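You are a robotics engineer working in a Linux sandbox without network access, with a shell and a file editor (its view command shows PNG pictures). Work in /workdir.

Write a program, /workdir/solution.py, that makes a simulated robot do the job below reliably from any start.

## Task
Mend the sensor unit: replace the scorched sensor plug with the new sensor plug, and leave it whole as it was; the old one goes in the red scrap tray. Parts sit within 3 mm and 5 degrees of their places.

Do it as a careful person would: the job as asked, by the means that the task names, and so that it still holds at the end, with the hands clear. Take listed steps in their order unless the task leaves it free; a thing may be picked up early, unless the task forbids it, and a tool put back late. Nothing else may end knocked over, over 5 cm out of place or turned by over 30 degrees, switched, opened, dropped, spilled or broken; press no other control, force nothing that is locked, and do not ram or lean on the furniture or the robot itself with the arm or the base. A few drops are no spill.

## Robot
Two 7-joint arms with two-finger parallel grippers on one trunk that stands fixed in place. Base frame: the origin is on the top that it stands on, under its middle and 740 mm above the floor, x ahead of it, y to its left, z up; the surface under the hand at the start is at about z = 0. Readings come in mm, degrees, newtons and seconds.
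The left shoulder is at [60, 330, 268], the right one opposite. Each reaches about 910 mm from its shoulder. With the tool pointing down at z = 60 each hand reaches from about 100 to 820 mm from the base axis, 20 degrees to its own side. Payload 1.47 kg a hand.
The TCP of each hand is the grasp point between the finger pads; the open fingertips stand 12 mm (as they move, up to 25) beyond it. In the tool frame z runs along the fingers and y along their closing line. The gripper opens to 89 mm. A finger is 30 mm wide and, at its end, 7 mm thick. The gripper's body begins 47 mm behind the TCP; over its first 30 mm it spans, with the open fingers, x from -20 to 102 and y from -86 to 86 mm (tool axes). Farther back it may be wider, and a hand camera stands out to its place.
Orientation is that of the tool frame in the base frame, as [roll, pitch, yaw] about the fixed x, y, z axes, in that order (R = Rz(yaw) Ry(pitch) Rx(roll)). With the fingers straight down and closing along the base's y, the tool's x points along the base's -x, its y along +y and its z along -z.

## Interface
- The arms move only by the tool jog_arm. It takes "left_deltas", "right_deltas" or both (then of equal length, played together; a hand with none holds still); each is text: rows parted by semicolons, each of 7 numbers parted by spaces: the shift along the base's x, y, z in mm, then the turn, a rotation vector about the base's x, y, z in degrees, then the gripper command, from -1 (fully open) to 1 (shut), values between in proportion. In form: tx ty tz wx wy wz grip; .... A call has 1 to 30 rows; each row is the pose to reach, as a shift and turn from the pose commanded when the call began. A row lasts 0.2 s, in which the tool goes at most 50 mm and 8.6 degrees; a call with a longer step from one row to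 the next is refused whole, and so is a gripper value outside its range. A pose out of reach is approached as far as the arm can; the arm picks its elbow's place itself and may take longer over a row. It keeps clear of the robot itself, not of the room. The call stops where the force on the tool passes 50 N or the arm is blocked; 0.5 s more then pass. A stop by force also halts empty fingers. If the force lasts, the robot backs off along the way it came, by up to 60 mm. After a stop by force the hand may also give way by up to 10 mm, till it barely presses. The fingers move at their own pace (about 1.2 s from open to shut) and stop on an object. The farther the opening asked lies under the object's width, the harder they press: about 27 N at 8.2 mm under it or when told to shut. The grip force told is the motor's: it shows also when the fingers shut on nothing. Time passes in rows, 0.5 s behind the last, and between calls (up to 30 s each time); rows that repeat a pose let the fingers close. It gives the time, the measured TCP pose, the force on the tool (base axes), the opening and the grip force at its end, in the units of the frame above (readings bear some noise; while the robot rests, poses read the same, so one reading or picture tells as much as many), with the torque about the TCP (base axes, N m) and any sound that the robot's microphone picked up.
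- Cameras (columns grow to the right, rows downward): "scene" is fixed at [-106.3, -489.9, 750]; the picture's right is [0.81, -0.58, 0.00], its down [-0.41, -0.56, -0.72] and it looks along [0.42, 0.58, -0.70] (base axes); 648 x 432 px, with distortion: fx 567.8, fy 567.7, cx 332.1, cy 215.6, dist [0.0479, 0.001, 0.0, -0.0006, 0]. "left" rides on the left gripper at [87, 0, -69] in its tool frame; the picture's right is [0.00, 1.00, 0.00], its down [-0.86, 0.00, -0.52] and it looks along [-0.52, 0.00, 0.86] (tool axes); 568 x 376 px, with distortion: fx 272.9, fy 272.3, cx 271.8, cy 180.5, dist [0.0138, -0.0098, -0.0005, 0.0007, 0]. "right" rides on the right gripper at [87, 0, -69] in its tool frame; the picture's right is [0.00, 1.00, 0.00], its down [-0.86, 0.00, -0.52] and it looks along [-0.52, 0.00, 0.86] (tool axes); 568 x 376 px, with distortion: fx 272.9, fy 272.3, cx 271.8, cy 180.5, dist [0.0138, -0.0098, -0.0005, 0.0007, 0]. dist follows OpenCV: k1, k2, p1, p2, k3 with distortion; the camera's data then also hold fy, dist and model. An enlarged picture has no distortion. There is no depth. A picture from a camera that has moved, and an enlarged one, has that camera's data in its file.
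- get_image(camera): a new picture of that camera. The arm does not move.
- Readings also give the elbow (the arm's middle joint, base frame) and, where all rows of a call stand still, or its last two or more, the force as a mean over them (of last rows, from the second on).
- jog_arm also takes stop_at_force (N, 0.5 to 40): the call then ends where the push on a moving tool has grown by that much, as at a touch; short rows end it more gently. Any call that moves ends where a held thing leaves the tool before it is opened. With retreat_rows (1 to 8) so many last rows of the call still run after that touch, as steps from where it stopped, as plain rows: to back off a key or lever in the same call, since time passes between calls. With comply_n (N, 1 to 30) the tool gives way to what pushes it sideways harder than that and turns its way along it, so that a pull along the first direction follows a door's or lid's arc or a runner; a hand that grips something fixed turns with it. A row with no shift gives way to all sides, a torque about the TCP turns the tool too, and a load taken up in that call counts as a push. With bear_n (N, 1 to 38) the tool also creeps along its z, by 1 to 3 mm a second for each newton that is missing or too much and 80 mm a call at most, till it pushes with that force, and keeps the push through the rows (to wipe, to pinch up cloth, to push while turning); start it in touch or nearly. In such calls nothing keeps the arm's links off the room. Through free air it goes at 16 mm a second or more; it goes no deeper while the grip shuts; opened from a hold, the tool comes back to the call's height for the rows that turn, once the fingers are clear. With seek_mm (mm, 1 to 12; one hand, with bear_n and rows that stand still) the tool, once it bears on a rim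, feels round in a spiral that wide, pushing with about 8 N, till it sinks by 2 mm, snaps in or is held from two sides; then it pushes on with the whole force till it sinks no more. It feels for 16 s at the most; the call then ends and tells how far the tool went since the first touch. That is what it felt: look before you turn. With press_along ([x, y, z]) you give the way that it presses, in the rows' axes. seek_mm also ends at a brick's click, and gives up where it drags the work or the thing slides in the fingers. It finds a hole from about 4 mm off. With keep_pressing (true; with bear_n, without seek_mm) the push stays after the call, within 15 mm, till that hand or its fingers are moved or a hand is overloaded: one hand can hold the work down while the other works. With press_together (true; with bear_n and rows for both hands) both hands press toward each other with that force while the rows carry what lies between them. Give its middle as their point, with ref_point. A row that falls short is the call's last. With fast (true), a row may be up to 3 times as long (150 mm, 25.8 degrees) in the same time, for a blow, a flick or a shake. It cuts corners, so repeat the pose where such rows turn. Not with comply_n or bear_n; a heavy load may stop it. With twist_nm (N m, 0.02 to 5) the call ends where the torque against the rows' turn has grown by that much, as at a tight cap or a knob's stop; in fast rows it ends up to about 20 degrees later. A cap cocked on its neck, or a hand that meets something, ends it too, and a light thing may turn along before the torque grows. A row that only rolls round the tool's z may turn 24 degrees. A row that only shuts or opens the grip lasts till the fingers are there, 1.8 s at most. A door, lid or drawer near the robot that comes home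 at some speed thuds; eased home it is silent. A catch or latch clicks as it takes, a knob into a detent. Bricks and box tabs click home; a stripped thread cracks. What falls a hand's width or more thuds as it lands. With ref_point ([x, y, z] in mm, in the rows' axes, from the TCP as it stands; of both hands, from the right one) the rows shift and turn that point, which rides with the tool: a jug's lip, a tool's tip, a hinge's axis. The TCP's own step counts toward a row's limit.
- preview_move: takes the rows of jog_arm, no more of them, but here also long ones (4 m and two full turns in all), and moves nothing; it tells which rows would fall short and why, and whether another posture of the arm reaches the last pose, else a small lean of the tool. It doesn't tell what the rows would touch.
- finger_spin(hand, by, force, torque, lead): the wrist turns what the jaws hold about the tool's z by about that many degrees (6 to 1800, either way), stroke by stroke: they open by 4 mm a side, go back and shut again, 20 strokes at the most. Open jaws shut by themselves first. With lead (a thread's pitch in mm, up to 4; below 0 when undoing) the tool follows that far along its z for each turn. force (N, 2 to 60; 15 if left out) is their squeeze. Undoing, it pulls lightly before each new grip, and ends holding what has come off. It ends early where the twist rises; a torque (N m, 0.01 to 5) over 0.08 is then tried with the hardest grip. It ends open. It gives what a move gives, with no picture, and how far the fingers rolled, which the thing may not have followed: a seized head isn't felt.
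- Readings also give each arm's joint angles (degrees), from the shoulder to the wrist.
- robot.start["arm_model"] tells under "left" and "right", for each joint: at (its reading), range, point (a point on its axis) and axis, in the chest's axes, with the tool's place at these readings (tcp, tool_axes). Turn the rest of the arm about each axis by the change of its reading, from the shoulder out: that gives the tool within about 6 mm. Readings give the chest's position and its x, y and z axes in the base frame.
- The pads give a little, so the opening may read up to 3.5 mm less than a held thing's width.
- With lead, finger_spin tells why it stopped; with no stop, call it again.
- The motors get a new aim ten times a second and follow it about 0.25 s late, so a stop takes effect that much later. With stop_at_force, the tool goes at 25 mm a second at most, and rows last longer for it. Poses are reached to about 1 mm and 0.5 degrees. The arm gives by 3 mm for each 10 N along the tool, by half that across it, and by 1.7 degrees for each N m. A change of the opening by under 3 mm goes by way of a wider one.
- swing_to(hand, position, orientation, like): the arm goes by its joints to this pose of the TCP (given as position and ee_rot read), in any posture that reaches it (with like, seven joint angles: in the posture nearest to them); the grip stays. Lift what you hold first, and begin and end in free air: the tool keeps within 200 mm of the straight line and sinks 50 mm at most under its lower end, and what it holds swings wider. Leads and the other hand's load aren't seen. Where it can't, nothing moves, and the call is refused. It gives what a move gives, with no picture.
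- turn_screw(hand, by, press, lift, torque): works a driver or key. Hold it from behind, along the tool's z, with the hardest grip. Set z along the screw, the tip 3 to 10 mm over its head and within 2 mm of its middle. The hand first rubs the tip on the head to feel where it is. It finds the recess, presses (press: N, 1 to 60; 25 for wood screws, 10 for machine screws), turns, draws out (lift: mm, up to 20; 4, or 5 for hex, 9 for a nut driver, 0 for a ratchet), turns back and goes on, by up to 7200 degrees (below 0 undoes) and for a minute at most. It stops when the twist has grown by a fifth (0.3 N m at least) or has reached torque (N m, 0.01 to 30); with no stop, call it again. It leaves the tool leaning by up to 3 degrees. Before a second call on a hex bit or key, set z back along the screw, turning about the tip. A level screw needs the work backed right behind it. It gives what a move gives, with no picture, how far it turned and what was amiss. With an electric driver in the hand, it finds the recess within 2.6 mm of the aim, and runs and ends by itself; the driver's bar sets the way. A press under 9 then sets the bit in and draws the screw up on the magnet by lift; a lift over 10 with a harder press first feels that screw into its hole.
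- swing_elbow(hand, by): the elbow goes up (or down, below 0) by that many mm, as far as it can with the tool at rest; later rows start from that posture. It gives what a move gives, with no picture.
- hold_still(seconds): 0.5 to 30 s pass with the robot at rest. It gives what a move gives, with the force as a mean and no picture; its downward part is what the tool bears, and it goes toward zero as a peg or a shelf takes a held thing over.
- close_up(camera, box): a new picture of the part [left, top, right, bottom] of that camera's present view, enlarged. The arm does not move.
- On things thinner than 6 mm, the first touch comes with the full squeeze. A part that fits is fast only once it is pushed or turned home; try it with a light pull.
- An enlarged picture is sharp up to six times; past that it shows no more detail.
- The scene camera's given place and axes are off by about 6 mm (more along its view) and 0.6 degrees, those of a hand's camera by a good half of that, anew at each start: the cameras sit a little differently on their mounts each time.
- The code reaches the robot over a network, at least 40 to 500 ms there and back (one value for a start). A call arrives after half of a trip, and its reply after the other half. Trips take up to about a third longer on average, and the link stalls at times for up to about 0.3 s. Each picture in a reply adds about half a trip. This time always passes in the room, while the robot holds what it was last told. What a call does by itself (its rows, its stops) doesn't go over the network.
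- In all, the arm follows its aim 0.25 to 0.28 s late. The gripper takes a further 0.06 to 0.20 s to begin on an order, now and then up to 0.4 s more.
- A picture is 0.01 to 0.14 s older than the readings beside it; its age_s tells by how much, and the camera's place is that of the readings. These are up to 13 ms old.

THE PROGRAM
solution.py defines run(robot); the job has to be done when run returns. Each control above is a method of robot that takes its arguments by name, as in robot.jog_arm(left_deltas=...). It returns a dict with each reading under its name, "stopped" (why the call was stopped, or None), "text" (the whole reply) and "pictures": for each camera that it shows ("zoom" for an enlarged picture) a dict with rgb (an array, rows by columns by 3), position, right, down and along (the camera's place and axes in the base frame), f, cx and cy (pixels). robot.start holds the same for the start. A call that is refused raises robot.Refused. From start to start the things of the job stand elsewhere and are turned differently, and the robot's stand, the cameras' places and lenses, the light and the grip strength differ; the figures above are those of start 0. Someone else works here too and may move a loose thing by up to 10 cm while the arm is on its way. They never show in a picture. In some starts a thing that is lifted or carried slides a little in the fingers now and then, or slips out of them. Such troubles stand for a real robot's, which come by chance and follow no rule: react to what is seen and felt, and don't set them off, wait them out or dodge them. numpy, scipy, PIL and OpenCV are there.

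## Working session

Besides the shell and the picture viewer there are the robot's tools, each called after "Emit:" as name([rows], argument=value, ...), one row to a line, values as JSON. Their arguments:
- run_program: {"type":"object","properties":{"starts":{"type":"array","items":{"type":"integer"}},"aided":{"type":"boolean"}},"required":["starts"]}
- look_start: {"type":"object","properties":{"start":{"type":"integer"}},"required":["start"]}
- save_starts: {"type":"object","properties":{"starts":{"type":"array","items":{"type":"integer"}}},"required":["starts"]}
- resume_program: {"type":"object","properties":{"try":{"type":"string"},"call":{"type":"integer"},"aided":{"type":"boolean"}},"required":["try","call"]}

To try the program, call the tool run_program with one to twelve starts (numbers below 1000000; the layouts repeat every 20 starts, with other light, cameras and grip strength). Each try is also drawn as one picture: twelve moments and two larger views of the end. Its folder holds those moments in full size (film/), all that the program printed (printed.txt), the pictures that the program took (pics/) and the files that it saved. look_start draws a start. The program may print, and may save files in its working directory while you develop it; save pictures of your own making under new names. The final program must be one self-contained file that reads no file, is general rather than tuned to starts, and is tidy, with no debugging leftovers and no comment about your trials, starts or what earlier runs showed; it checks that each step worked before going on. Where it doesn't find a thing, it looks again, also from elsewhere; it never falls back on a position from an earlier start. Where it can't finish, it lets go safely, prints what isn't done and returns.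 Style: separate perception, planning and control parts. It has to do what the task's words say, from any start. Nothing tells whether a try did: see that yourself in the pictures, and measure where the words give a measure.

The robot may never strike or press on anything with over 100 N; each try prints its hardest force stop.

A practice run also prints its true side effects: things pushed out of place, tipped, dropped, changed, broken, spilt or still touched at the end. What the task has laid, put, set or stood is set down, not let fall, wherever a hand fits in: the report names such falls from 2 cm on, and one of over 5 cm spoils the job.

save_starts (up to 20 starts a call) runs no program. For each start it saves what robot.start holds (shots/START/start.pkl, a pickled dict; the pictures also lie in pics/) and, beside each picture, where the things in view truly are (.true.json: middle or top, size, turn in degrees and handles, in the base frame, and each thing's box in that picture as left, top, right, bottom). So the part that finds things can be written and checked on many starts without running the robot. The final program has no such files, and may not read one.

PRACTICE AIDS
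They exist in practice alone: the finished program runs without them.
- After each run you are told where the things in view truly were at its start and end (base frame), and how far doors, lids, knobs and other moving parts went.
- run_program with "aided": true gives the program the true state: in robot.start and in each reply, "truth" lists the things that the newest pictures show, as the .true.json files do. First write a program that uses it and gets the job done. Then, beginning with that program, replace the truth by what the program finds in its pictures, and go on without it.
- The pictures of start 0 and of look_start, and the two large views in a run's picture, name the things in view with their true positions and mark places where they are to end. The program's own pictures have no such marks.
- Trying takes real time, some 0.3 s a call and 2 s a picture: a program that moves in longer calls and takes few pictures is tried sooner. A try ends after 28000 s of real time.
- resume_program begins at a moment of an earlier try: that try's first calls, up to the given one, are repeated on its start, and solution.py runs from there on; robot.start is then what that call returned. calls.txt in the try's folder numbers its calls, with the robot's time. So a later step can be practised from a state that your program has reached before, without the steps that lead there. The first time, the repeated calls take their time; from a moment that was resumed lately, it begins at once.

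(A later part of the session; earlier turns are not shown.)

View /workdir/tmp/a.png

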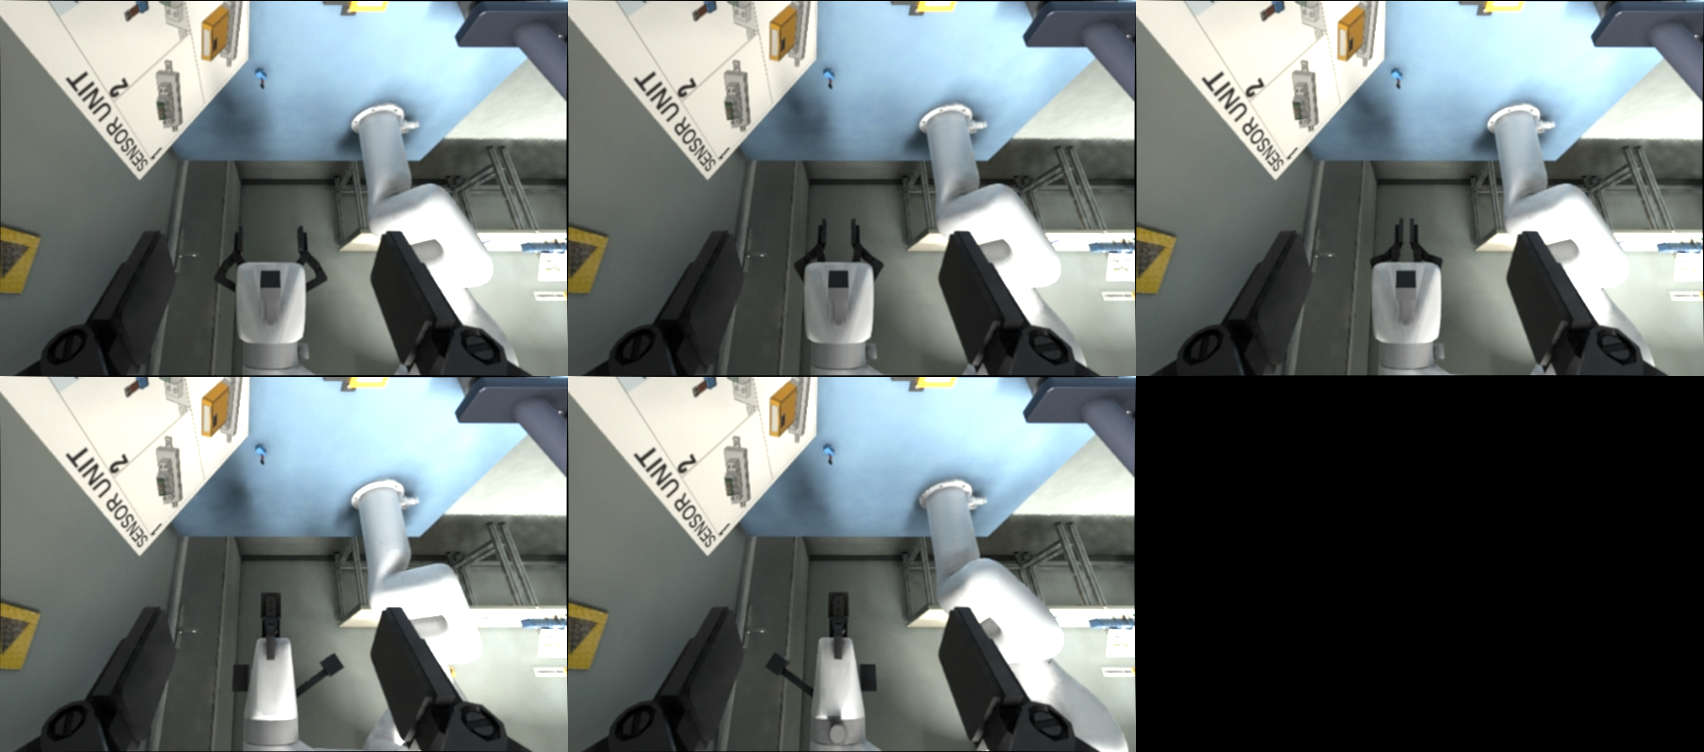

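```bash
cd /workdir && ls && wc -l src/* && cat build.sh && cat src/10_geometry.py src/20_models.py
```

```text
build.sh
dev
pics
runs
shots
solution.py
src
start0
tmp
  143 src/10_geometry.py
  117 src/20_models.py
  379 src/30_perception.py
  282 src/40_planning.py
  156 src/50_control.py
  367 src/60_task.py
 1444 total
#!/bin/sh
cd /workdir
if [ "$1" = final ]; then cat src/*.py > solution.py; else cat src/*.py dev/wrap.py $1 > solution.py; fi
python -c "import runpy; runpy.run_path('solution.py')" && wc -l solution.py
"""Replace the scorched plug of the sensor unit and close the unit again.

Lengths are in mm, angles in degrees, forces in N. Poses are 4 x 4 matrices in the base frame.
A part's frame has its origin in the middle of its foot, z up, and -x out of its front (the side
with the cover's window and the plug's key).

The left hand does the work. Each step is a loop of: find the part in pictures, stop if it is where
it belongs, otherwise pick it up as it lies and bring it nearer to that. A part that was moved or
has slipped out of the fingers is therefore simply found and fetched again.
"""
import itertools
import math
from dataclasses import dataclass
from functools import cached_property, lru_cache

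import cv2
import numpy as np
from scipy import ndimage, optimize
from scipy.spatial.transform import Rotation


# ======================================================================================
# Geometry
# ======================================================================================

def shift(x=0.0, y=0.0, z=0.0):
    pose = np.eye(4)
    pose[:3, 3] = x, y, z
    return pose


def turn(x=0.0, y=0.0, z=0.0):
    """The turn by the rotation vector (x, y, z)."""
    pose = np.eye(4)
    pose[:3, :3] = cv2.Rodrigues(np.radians([x, y, z]))[0]
    return pose


def nudge(step):
    """The small motion (x, y, z, turn about x, y, z)."""
    return shift(*step[:3]) @ turn(*step[3:])


def placed(pose, position):
    """A pose with the same axes at another position."""
    moved = pose.copy()
    moved[:3, 3] = position
    return moved


def apply(pose, points):
    return np.asarray(points, float) @ pose[:3, :3].T + pose[:3, 3]


def invert(pose):
    return np.linalg.inv(pose)


def rotation_between(start, end):
    """The rotation vector, in base axes, that turns one pose's axes into the other's."""
    return Rotation.from_matrix(end[:3, :3] @ start[:3, :3].T).as_rotvec(degrees=True)


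def angle_between(start, end):
    return float(np.linalg.norm(rotation_between(start, end)))


def distance_between(start, end):
    return float(np.linalg.norm(end[:3, 3] - start[:3, 3]))


def between(start, end, share):
    """The pose that share of the way from start to end."""
    axes = turn(*rotation_between(start, end) * share) @ start
    return placed(axes, start[:3, 3] + (end[:3, 3] - start[:3, 3]) * share)


def subdivide(poses, length, angle):
    """The path through the poses, without its first, in steps no longer than length and angle."""
    steps = []
    for start, end in zip(poses, poses[1:]):
        count = math.ceil(max(distance_between(start, end) / length, angle_between(start, end) / angle) - 1e-6)
        steps += [between(start, end, (step + 1) / count) for step in range(count)]
    return steps or [poses[-1]]


def heading(pose):
    """The turn about the vertical of a part or a tool, read from its y axis."""
    return math.degrees(math.atan2(-pose[0, 1], pose[1, 1]))


def slope(height):
    """The angle between the vertical and a unit vector of that height."""
    return math.degrees(math.acos(min(max(height, -1.0), 1.0)))


def wrap(angle):
    return (angle + 180.0) % 360.0 - 180.0


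@dataclass(frozen=True)
class Box:
    """A box of one colour, with edges rounded by bevel."""
    low: tuple
    high: tuple
    colour: str = ""
    bevel: float = 0.0

    @cached_property
    def corners(self):
        return np.array(list(itertools.product(*zip(self.low, self.high))), float)

    @cached_property
    def middle(self):
        return self.corners.mean(axis=0)

    def distance(self, points):
        """How far each point lies outside the box."""
        outside = np.maximum(np.subtract(self.low, points), np.subtract(points, self.high))
        return np.linalg.norm(np.maximum(outside, 0.0), axis=-1)

    def hides(self, eye, points):
        """Whether the box stands between the eye and each point."""
        rays = points - eye
        rays = np.where(np.abs(rays) < 1e-9, 1e-9, rays)
        near, far = (self.low - eye) / rays, (self.high - eye) / rays
        enter, leave = np.minimum(near, far).max(axis=1), np.maximum(near, far).min(axis=1)
        return (enter < leave) & (enter < 1.0) & (leave > 0.0)

    def patches(self, size):
        """The faces cut into patches of about that size: their middles, normals and areas."""
        extent = np.subtract(self.high, self.low)
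        counts = np.maximum(np.round(extent / size), 1).astype(int)
        ticks = [low + (np.arange(count) + 0.5) * length / count
                 for low, length, count in zip(self.low, extent, counts)]
        rows = []
        for axis, side in itertools.product(range(3), (-1, 1)):
            face = list(ticks)
            face[axis] = [self.high[axis] if side > 0 else self.low[axis]]
            area = np.prod(np.delete(extent / counts, axis))
            rows += [(*point, *np.eye(3)[axis] * side, area) for point in itertools.product(*face)]
        rows = np.array(rows)
        return rows[:, :3], rows[:, 3:6], rows[:, 6]


# ======================================================================================
# Models of the things and of the hand
# ======================================================================================

@dataclass(frozen=True, eq=False)
class Surface:
    points: np.ndarray
    normals: np.ndarray
    areas: np.ndarray
    colours: np.ndarray


@dataclass(frozen=True, eq=False)
class Part:
    """A thing made of boxes, the first of which is its body."""
    name: str
    boxes: tuple
    grain: float            # the size of the patches that stand for its surface
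    marks: tuple = ()       # flat patches of colour on it or around it
    solids: tuple = ()      # what the hand must keep clear of, where that differs from the boxes

    @property
    def body(self):
        return self.boxes[0]

    @cached_property
    def corners(self):
        return np.vstack([box.corners for box in self.boxes])

    @cached_property
    def size(self):
        return float(np.linalg.norm(np.ptp(self.corners, axis=0)))

    @cached_property
    def surface(self):
        pieces = self.boxes + self.marks
        found = []
        for box in pieces:
            points, normals, areas = box.patches(self.grain)
            bare = areas > 0.1 * self.grain ** 2
            for other in pieces:
                bare &= other.distance(points + 0.05 * normals) > 0.0
            found.append((points[bare], normals[bare], areas[bare], np.full(bare.sum(), box.colour)))
        return Surface(*map(np.concatenate, zip(*found)))

    def centre(self, pose):
        return apply(pose, self.body.middle)

    def bottom(self, pose):
        return float(apply(pose, self.corners)[:, 2].min())


def plug(name, colour):
    return Part(name, grain=2.0, boxes=(
        Box((-6, -12, 0), (6, 12, 14), colour, 1.0),
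        Box((-0.25, 0.55, 14), (0.25, 10.55, 31.4), "ribbon", 0.2),
        Box((-2, 0.6, 31.4), (2, 10.4, 38), "black", 0.4)))


NEW_PLUG = plug("new sensor plug", "blue")
OLD_PLUG = plug("scorched sensor plug", "brown")

COVER = Part("cover", grain=4.0, boxes=(Box((-23, -30, 0), (23, 30, 52), "yellow", 0.6),), marks=(
    Box((-15, -22, 52), (15, 22, 52.1), "white"),           # label
    Box((-8, -2, 52.1), (0, 2, 52.2), "black"),             # arrow
    Box((-23.1, -3, 34), (-23, 17, 46), "black")))          # window

TRAY = Part("scrap tray", grain=8.0, boxes=(Box((-50, -60, 0), (50, 60, 30), "red"),), solids=(
    Box((-50, -60, 0), (50, 60, 3)),
    Box((-50, -60, 0), (-46, 60, 30)), Box((46, -60, 0), (50, 60, 30)),
    Box((-50, -60, 0), (50, -56, 30)), Box((-50, 56, 0), (50, 60, 30))))
TRAY_FLOOR = 3.0
TRAY_ROOM = Box((-46, -56, 0), (46, 56, 26))

UNIT = Part("sensor unit", grain=8.0, boxes=(
    Box((-45, -70, 0), (45, 70, 14)),                       # plate
    Box((-11, -92, 0), (11, 92, 5)),                        # ears
    Box((-20, -50, 14), (20, 50, 27)),                      # clamps
    Box((-23, -30, 14), (23, 30, 32)),                      # housing
    Box((-20, -27, 32), (20, 27, 39.3)),                    # board
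    Box((-8, -14, 39.3), (8, 14, 44.5))))                   # socket
COVER_SEAT_HEIGHT = 32.0
PLUG_SEAT_HEIGHT = 40.0

# The leaflet is known by the lower part of its sheet and the table seen around that.
LEAFLET = Part("leaflet", grain=10.0, boxes=(Box((0, -210, 0), (0.1, 210, 60), "paper"),), marks=(
    Box((0, -240, -30), (0.1, 240, 0), "table"),
    Box((0, -240, 0), (0.1, -210, 120), "table"),
    Box((0, 210, 0), (0.1, 240, 120), "table")),
    solids=(Box((-3, -215, 0), (200, 215, 300)),))
LEAFLET_LEAN = 27.0

DOWN = turn(y=180.0)        # the tool with its fingers straight down and its camera toward the robot
FULL_OPENING = 88.8
FINGER_WIDTH = 30.0
HAND_BODY = (
    Box((-20, -86, -77), (20, 86, -47)),                    # palm and linkages
    Box((20, -50, -110), (102, 50, -47)),                   # camera
    Box((-50, -65, -290), (50, 65, -77)))                   # wrist


def fingertip(opening):
    """How far the fingertips stand beyond the TCP."""
    return float(np.interp(opening, (0, 13, 27, 45, 67, 89), (24.6, 25.3, 25.2, 23.7, 19.6, 12.4)))


def fingers(opening):
    """Both fingers in the tool frame, each as pad, backing, knuckle and link."""
    tip, boxes = fingertip(opening), []
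    for half_width, inner, outer, back, front in ((15, 0, 7, 55, 0), (13, 0, 13, 55, 12),
                                                  (15, 6, 24, 62, 44), (15, 10, 40, 80, 58)):
        for side in (-1, 1):
            low, high = sorted((side * (opening / 2 + inner), side * (opening / 2 + outer)))
            boxes.append(Box((-half_width, low, tip - back), (half_width, high, tip - front)))
    return boxes
```

```bash
cd /workdir && cat src/30_perception.py
```

```text
# ======================================================================================
# Perception
# ======================================================================================

# Colours are told apart in the plane of log(red / green) and log(blue / green).
TABLE_CHROMA = np.array([-0.20, 0.12])
HUES = {                    # hue, its spread, least and most saturation
    "red": (-5, 20, 0.25, 9.0),
    "brown": (-48, 24, 0.14, 9.0),
    "ribbon": (-55, 30, 0.12, 9.0),
    "yellow": (-78, 18, 0.25, 9.0),
    "blue": (148, 22, 0.37, 9.0),
    "table": (149, 40, 0.10, 0.42),
}
CONTRASTS = {               # the mix of log(red, green, blue) in which a colour stands out at an edge
    "yellow": (1, 0, -1), "brown": (1, 0, -1), "ribbon": (0.3, 0, -1),
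    "blue": (-1, 0, 1), "black": (-0.3, -0.3, -0.4),
}


def log_colours(rgb):
    """Chroma (two channels) and brightness of each pixel."""
    levels = np.log(cv2.GaussianBlur(rgb, (0, 0), 0.7) + 4.0)
    return levels[..., ::2] - levels[..., 1:2], levels[..., 1]


def told_pose(picture):
    pose = shift(*picture["position"])
    axes = np.column_stack([picture[name] for name in ("right", "down", "along")])
    pose[:3, :3] = Rotation.from_matrix(axes).as_matrix()
    return pose


class Camera:
    """What is known of the hand camera: its pose on the tool and its colour cast."""

    def __init__(self, picture, tool):
        self.told_mount = invert(tool) @ told_pose(picture)
        self.mount = self.told_mount
        self.cast = np.zeros(2, np.float32)

    def balance(self, views):
        """Take the colour cast from the table, the commonest bluish colour in wide views."""
        chroma = np.vstack([log_colours(view.rgb)[0].reshape(-1, 2) for view in views])
        chroma = chroma[chroma[:, 1] - chroma[:, 0] > 0.15]
        bins = np.arange(-0.8, 0.8, 0.01)
        counts = ndimage.gaussian_filter(np.histogram2d(*chroma.T, bins=(bins, bins))[0], 2.0)
        commonest = bins[list(np.unravel_index(counts.argmax(), counts.shape))] + 0.005
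        self.cast = (commonest - TABLE_CHROMA).astype(np.float32)


class View:
    """A picture, free of distortion, with the place it was taken from."""

    def __init__(self, picture, camera, tool, opening):
        self.camera, self.tool, self.opening = camera, tool, opening
        self.focal = np.array([picture["f"], picture.get("fy", picture["f"])])
        self.centre = np.array([picture["cx"], picture["cy"]])
        rgb = np.ascontiguousarray(picture["rgb"], np.float32)
        if picture.get("dist") is not None:
            lens = np.diag([*self.focal, 1.0])
            lens[:2, 2] = self.centre
            rgb = cv2.undistort(rgb, lens, np.array(picture["dist"], float))
        self.rgb = rgb
        self.size = np.array(rgb.shape[1::-1])
        self._likeness = {}

    @property
    def pose(self):
        return self.tool @ self.camera.mount

    def project(self, points, pose=None):
        local = apply(invert(self.pose if pose is None else pose), points)
        return local[..., :2] / np.maximum(local[..., 2:], 1.0) * self.focal + self.centre

    def ray(self, pixel):
        direction = self.pose[:3, :3] @ np.append((pixel - self.centre) / self.focal, 1.0)
        return direction / np.linalg.norm(direction)

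    def point_at(self, pixel, height):
        """Where the pixel's line of sight comes down to that height."""
        eye, ray = self.pose[:3, 3], self.ray(pixel)
        return eye + ray * (height - eye[2]) / min(ray[2], -0.05)

    def scale_at(self, point):
        """Pixels to the mm at that point."""
        return self.focal[0] / max(apply(invert(self.pose), point)[2], 1.0)

    def sample(self, image, pixels):
        column, row = np.moveaxis(np.clip(np.round(pixels), 0, self.size - 1).astype(int), -1, 0)
        return image[row, column]

    @cached_property
    def unblocked(self):
        """1 where the room is seen, 0 on the fingers and on the picture's border."""
        mask = np.zeros(self.rgb.shape[:2], np.uint8)
        mask[2:-2, 2:-2] = 1
        for box in fingers(self.opening):
            pixels = self.project(box.corners, self.camera.mount)
            cv2.fillConvexPoly(mask, cv2.convexHull(np.round(pixels).astype(np.int32)), 0)
        return mask

    def likeness(self, colour):
        """Per pixel: from 1 where it has the colour to -1 where it has not; 0 where nothing is seen."""
        if colour not in self._likeness:
            self._likeness[colour] = (np.clip(self._margin(colour), -1, 1) * self.unblocked).astype(np.float32)
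        return self._likeness[colour]

    def _margin(self, colour):
        chroma, brightness = log_colours(self.rgb)
        red, blue = np.moveaxis(chroma - self.camera.cast, -1, 0)
        saturation = np.hypot(red, blue)
        small = cv2.resize(brightness, None, fx=0.1, fy=0.1, interpolation=cv2.INTER_AREA)
        darker = cv2.resize(ndimage.median_filter(small, 11), tuple(self.size)) - brightness
        black = (darker - 0.3) / 0.15
        if colour == "black":
            return black
        if colour == "white":
            return np.minimum((0.2 - saturation) / 0.05, -black)
        if colour == "paper":
            return -self._margin("table")
        hue, spread, least, most = HUES[colour]
        off_hue = np.abs(wrap(np.degrees(np.arctan2(blue, red)) - hue))
        margin = np.minimum((spread - off_hue) / 6.0, np.minimum(saturation - least, most - saturation) / 0.06)
        return np.maximum(margin, np.minimum(black, 0.6)) if colour == "ribbon" else margin


def blobs(part, view, point):
    """The middle pixels and areas (mm2, were they at the point) of the patches in the part's colour."""
    labels, count = ndimage.label(ndimage.binary_fill_holes(view.likeness(part.body.colour) > 0.0))
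    if not count:
        return []
    numbers = np.arange(1, count + 1)
    areas = ndimage.sum(labels > 0, labels, numbers) / view.scale_at(point) ** 2
    faces = part.body.patches(1e3)[2]
    numbers = numbers[(areas > 0.2 * faces.min())]
    middles = ndimage.center_of_mass(labels > 0, labels, numbers)
    return [(np.array(middle[::-1]), areas[number - 1]) for middle, number in zip(middles, numbers)]


def sightings(part, view, height):
    """Points, at about that height, where the view shows something of the part's colour."""
    middle = view.point_at(view.centre, height)
    return [view.point_at(pixel, height) for pixel, _ in blobs(part, view, middle)]


def triangulate(views, pixels):
    """The point nearest to the lines of sight of one pixel in each view."""
    across = [np.eye(3) - np.outer(view.ray(pixel), view.ray(pixel)) for view, pixel in zip(views, pixels)]
    return np.linalg.lstsq(sum(across), sum(a @ view.pose[:3, 3] for a, view in zip(across, views)), rcond=None)[0]


def agreement(part, views, poses):
    """How well the views show the part's colours at each pose: the area that agrees, and its share."""
    surface = part.surface
    colours, colour_of = np.unique(surface.colours, return_inverse=True)
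    points, normals = surface.points.astype(np.float32).T, surface.normals.astype(np.float32).T
    agreed, seen = np.zeros(len(poses)), np.zeros(len(poses))
    for view in views:
        local = (invert(view.pose) @ poses).astype(np.float32)
        axes, origins = local[:, :3, :3], local[:, :3, 3:]
        x, y, z = np.moveaxis(axes @ points + origins, 1, 0)
        z = np.maximum(z, 1.0)
        eyes = -(np.swapaxes(axes, 1, 2) @ origins)[..., 0]
        weights = np.maximum(eyes @ normals - (points * normals).sum(axis=0), 0.0) * surface.areas / z ** 3
        columns = np.clip(x / z * view.focal[0] + view.centre[0] + 0.5, 0, view.size[0] - 1).astype(int)
        rows = np.clip(y / z * view.focal[1] + view.centre[1] + 0.5, 0, view.size[1] - 1).astype(int)
        likeness = np.stack([view.likeness(colour) for colour in colours])
        agreed += (weights * likeness[colour_of, rows, columns]).sum(axis=1)
        seen += (weights * np.maximum(view.unblocked[rows, columns], 0.3)).sum(axis=1)
    return agreed, agreed / np.maximum(seen, 1e-12)


def match(part, views, poses, spread, rounds=16, trials=480):
    """The pose that agrees best with the views, by a random search from the given poses.

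    spread gives the first steps along and about the base's axes. Returns the pose and its share.
    """
    random = np.random.default_rng(0)
    poses = np.array(poses)
    scores = agreement(part, views, poses)[0]
    for number in range(rounds):
        best = np.argsort(-scores)[:24 >> (4 * number // rounds)]
        poses, scores = poses[best], scores[best]
        tried = np.repeat(poses, trials // len(poses), axis=0)
        steps = random.normal(size=(len(tried), 6)) * spread * 0.85 ** number
        steps *= random.random(steps.shape) < 0.6
        centres = tried[:, :3, :3] @ part.body.middle + tried[:, :3, 3] + steps[:, :3]
        tried[:, :3, :3] = Rotation.from_rotvec(steps[:, 3:], degrees=True).as_matrix() @ tried[:, :3, :3]
        tried[:, :3, 3] = centres - tried[:, :3, :3] @ part.body.middle
        results = agreement(part, views, tried)[0].reshape(len(poses), -1)
        winners = tried.reshape(len(poses), -1, 4, 4)[np.arange(len(poses)), results.argmax(axis=1)]
        better = results.max(axis=1) > scores
        poses[better], scores[better] = winners[better], results.max(axis=1)[better]
    pose = poses[scores.argmax()]
    return pose, share_of(part, views, pose)


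def share_of(part, views, pose):
    return float(agreement(part, views, pose[None])[1][0])


def outline(part, eye):
    """Points on the part's outline as seen from the eye: place, direction, outward direction, contrast."""
    rows = []
    for box in part.boxes:
        low, high = np.add(box.low, box.bevel), np.subtract(box.high, box.bevel)
        for axis, side_a, side_b in itertools.product(range(3), (-1, 1), (-1, 1)):
            a, b = (axis + 1) % 3, (axis + 2) % 3
            start = low.copy()
            start[a] = high[a] if side_a > 0 else low[a]
            start[b] = high[b] if side_b > 0 else low[b]
            sight, length = eye - start, high[axis] - low[axis]
            count = int(length / (0.6 * part.grain))
            if count < 1 or (sight[a] * side_a > 0) == (sight[b] * side_b > 0):
                continue
            along = np.eye(3)[axis]
            outward = np.cross(along, sight)
            outward *= np.sign(outward[a] * side_a + outward[b] * side_b) / np.linalg.norm(outward)
            spots = ((np.arange(count) + 0.5) / count * 0.85 + 0.075) * length
            points = start + outward * box.bevel + np.outer(spots, along)
            nearer = points + 0.3 * sight / np.linalg.norm(sight)
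            seen = np.ones(count, bool)
            for other, aside in itertools.product(part.boxes, (-0.5, 0.5)):
                if other is not box:
                    seen &= ~other.hides(eye, nearer + outward * aside)
            rows += [(*point, *along, *outward, *CONTRASTS[box.colour]) for point in points[seen]]
    return np.hsplit(np.array(rows), 4)


class Edges:
    """The edges that a view shows within reach (mm) of a part's outline."""

    def __init__(self, part, view, pose, reach):
        points, along, outward, contrasts = outline(part, apply(invert(pose), view.pose[:3, 3]))
        pixels = view.project(apply(pose, points))
        tangents = view.project(apply(pose, points + 0.1 * along)) - pixels
        tangents /= np.linalg.norm(tangents, axis=1, keepdims=True)
        normals = tangents[:, ::-1] * (1, -1)
        normals *= np.sign((normals * (view.project(apply(pose, points + 0.1 * outward)) - pixels))
                           .sum(axis=1, keepdims=True))

        reach = max(round(reach * view.scale_at(part.centre(pose))), 3)
        steps = np.arange(-reach - 4, reach + 4.01, 0.5)
        grid = (pixels[:, None, None] + steps[:, None, None] * normals[:, None, None]
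                + np.arange(-3, 4)[:, None] * tangents[:, None, None])
        profiles = cv2.remap(view.rgb, grid.astype(np.float32).reshape(len(points), -1, 2), None, cv2.INTER_LINEAR,
                             borderMode=cv2.BORDER_REPLICATE).reshape(len(points), len(steps), 7, 3).mean(axis=2)
        kernel = np.arange(-8, 9) * np.exp(-np.arange(-8, 9) ** 2 / 18.0)
        levels = np.einsum("nsc,nc->ns", np.log(profiles + 6.0), contrasts)
        drops = ndimage.correlate1d(levels, -kernel / kernel[9:].sum(), axis=1)[:, 8:-8]
        best = (drops * np.exp(-0.5 * (steps[8:-8] / reach) ** 2)).argmax(axis=1)

        # The edge lies where the colours of its two sides are mixed half and half.
        each = np.arange(len(points))
        window = profiles[each[:, None], best[:, None] + 8 + np.arange(-6, 7)]
        outside = window[:, -2:].mean(axis=1)
        change = window[:, :2].mean(axis=1) - outside
        mix = np.einsum("nsc,nc->ns", window - outside[:, None], change) / ((change ** 2).sum(axis=1)[:, None] + 1e-6)
        offsets = steps[best + 8] + (np.clip(mix, 0, 1).sum(axis=1) - 6.5) * 0.5

        inside = ((pixels > 4) & (pixels < view.size - 5)).all(axis=1)
        good = inside & (drops[each, best] > 0.1) & (best > 0) & (best < drops.shape[1] - 1)
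        self.view, self.points, self.normals = view, points[good], normals[good]
        self.pixels = (pixels + offsets[:, None] * normals)[good]
        self.share = good.sum() / max(inside.sum(), 1)

    def misfit(self, pose, camera_pose=None):
        """How many pixels the outline at that pose lies outside each edge."""
        return ((self.view.project(apply(pose, self.points), camera_pose) - self.pixels) * self.normals).sum(axis=1)


def refine(part, views, pose, slack, reaches=(2.5, 1.5, 0.8, 0.8)):
    """Move the pose, by about slack along and about its own axes, till the outline lies on the edges."""
    pivot = shift(*part.body.middle)

    def moved(step):
        return pose @ pivot @ nudge(step * slack) @ invert(pivot)

    step = np.zeros(6)
    for reach in reaches:
        edges = [Edges(part, view, moved(step), reach) for view in views]
        step = optimize.least_squares(lambda s: np.concatenate([found.misfit(moved(s)) for found in edges] + [s]),
                                      step, loss="soft_l1" if reach > 1.0 else "cauchy", f_scale=0.7).x
    return moved(step)


LEAST_SHARE = 0.4           # of a part's colours that must agree for it to count as seen
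FACES = (np.eye(4), turn(y=90), turn(y=-90), turn(x=90), turn(x=-90), turn(x=180))


def poses_at(part, centre, stances, turn_step=15):
    """Poses with the part's body at centre, in each of the stances and facing all ways."""
    return [shift(*centre) @ turn(z=yaw) @ stance @ shift(*-part.body.middle)
            for stance in stances for yaw in range(0, 360, turn_step)]


def locate_standing(part, view, spots):
    """The rough pose and share of a part that stands upright with its body at one of the spots."""
    poses = [pose for spot in spots[:20] for pose in poses_at(part, spot, FACES[:1], 30)]
    if not poses:
        return None, -1.0
    return match(part, [view], poses, np.array([part.grain, part.grain, 0, 0, 0, 10]), trials=240)


def locate_leaflet(views):
    """The pose of the leaflet's sheet, from wide views; None if there is none."""
    poses = [shift(x, y) @ turn(z=yaw) @ turn(y=LEAFLET_LEAN)
             for x in range(240, 620, 20) for y in range(-300, 360, 30) for yaw in range(-30, 31, 10)]
    pose, share = match(LEAFLET, views, poses, np.array([8, 12, 0, 0, 0, 3]))
    return pose if share > LEAST_SHARE else None


def locate(part, views, point):
    """The pose of a part that lies anyhow near the point, from close views; None if it is not there."""
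    pixels = []
    for view in views:
        found = blobs(part, view, point)
        if not found:
            return None
        aside = [np.linalg.norm(pixel - view.project(point)) / view.scale_at(point) for pixel, _ in found]
        pixels.append(max(zip(found, aside), key=lambda f: math.sqrt(f[0][1]) - 0.3 * f[1])[0][0])
    poses = poses_at(part, triangulate(views, pixels), FACES)
    pose, _ = match(part, views, poses, np.array([part.grain] * 3 + [10] * 3))
    pose = refine(part, views, pose, np.array([3, 3, 3, 8, 8, 8]))
    return pose if min(share_of(part, [view], pose) for view in views) > LEAST_SHARE else None


def is_still_at(part, view, pose):
    """Whether the view shows the part where it was measured."""
    found, share = match(part, [view], [pose], np.array([2, 2, 0, 0, 0, 4]), rounds=12, trials=120)
    moved = np.linalg.norm(part.centre(found) - part.centre(pose))
    return share > 0.5 * LEAST_SHARE and moved < 3.0 and angle_between(found, pose) < 10.0


def locate_held(part, view, expected):
    """The pose of a part between the fingers, which may have slid or swung in them; None if unclear."""
    pose, _ = match(part, [view], [expected], np.array([1.5, 1.5, 2.5, 3, 3, 1]), rounds=12, trials=200)
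    change = invert(expected) @ pose
    swing = math.degrees(math.atan2(change[0, 2], change[2, 2]))
    centre = part.centre(change) * (1, 0, 1)
    pose = expected @ shift(*centre) @ turn(y=swing) @ shift(*-part.body.middle)
    pose = refine(part, [view], pose, np.array([2, 0.3, 3, 0.5, 3, 0.5]))
    return pose if share_of(part, [view], pose) > LEAST_SHARE else None


def calibrate(camera, views, guess):
    """Find how the camera really sits on the tool, from views all round the seated cover.

    Returns the cover's pose, or None if the views do not fit one cover.
    """
    def posed(step):
        return (camera.told_mount @ nudge(step[:6] * (3, 3, 5, 0.4, 0.4, 0.4)),
                guess @ nudge([step[6], step[7], 0, 0, 0, step[8]]))

    def misfit(step):
        mount, pose = posed(step)
        return np.concatenate([found.misfit(pose, found.view.tool @ mount) for found in edges] + [step[:6]])

    edges = []
    for view in views:
        pose, _ = match(COVER, [view], [guess], np.array([5, 5, 3, 0, 0, 4]), trials=120)
        edges.append(Edges(COVER, view, refine(COVER, [view], pose, np.array([4, 4, 4, 0.5, 0.5, 3])), 0.8))
    step = np.zeros(9)
    for _ in range(2):
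        step = optimize.least_squares(misfit, step, loss="cauchy", f_scale=0.7).x
        camera.mount, cover = posed(step)
        edges = [Edges(COVER, view, cover, 0.8) for view in views]
    if min(found.share for found in edges) < 0.5 or np.median(np.abs(misfit(step))) > 1.0:
        camera.mount = camera.told_mount
        return None
    return facing(COVER, views, cover)


def facing(part, views, pose):
    """The pose or the one turned half round, whichever the views show."""
    return max((pose, pose @ turn(z=180)), key=lambda candidate: share_of(part, views, candidate))
```

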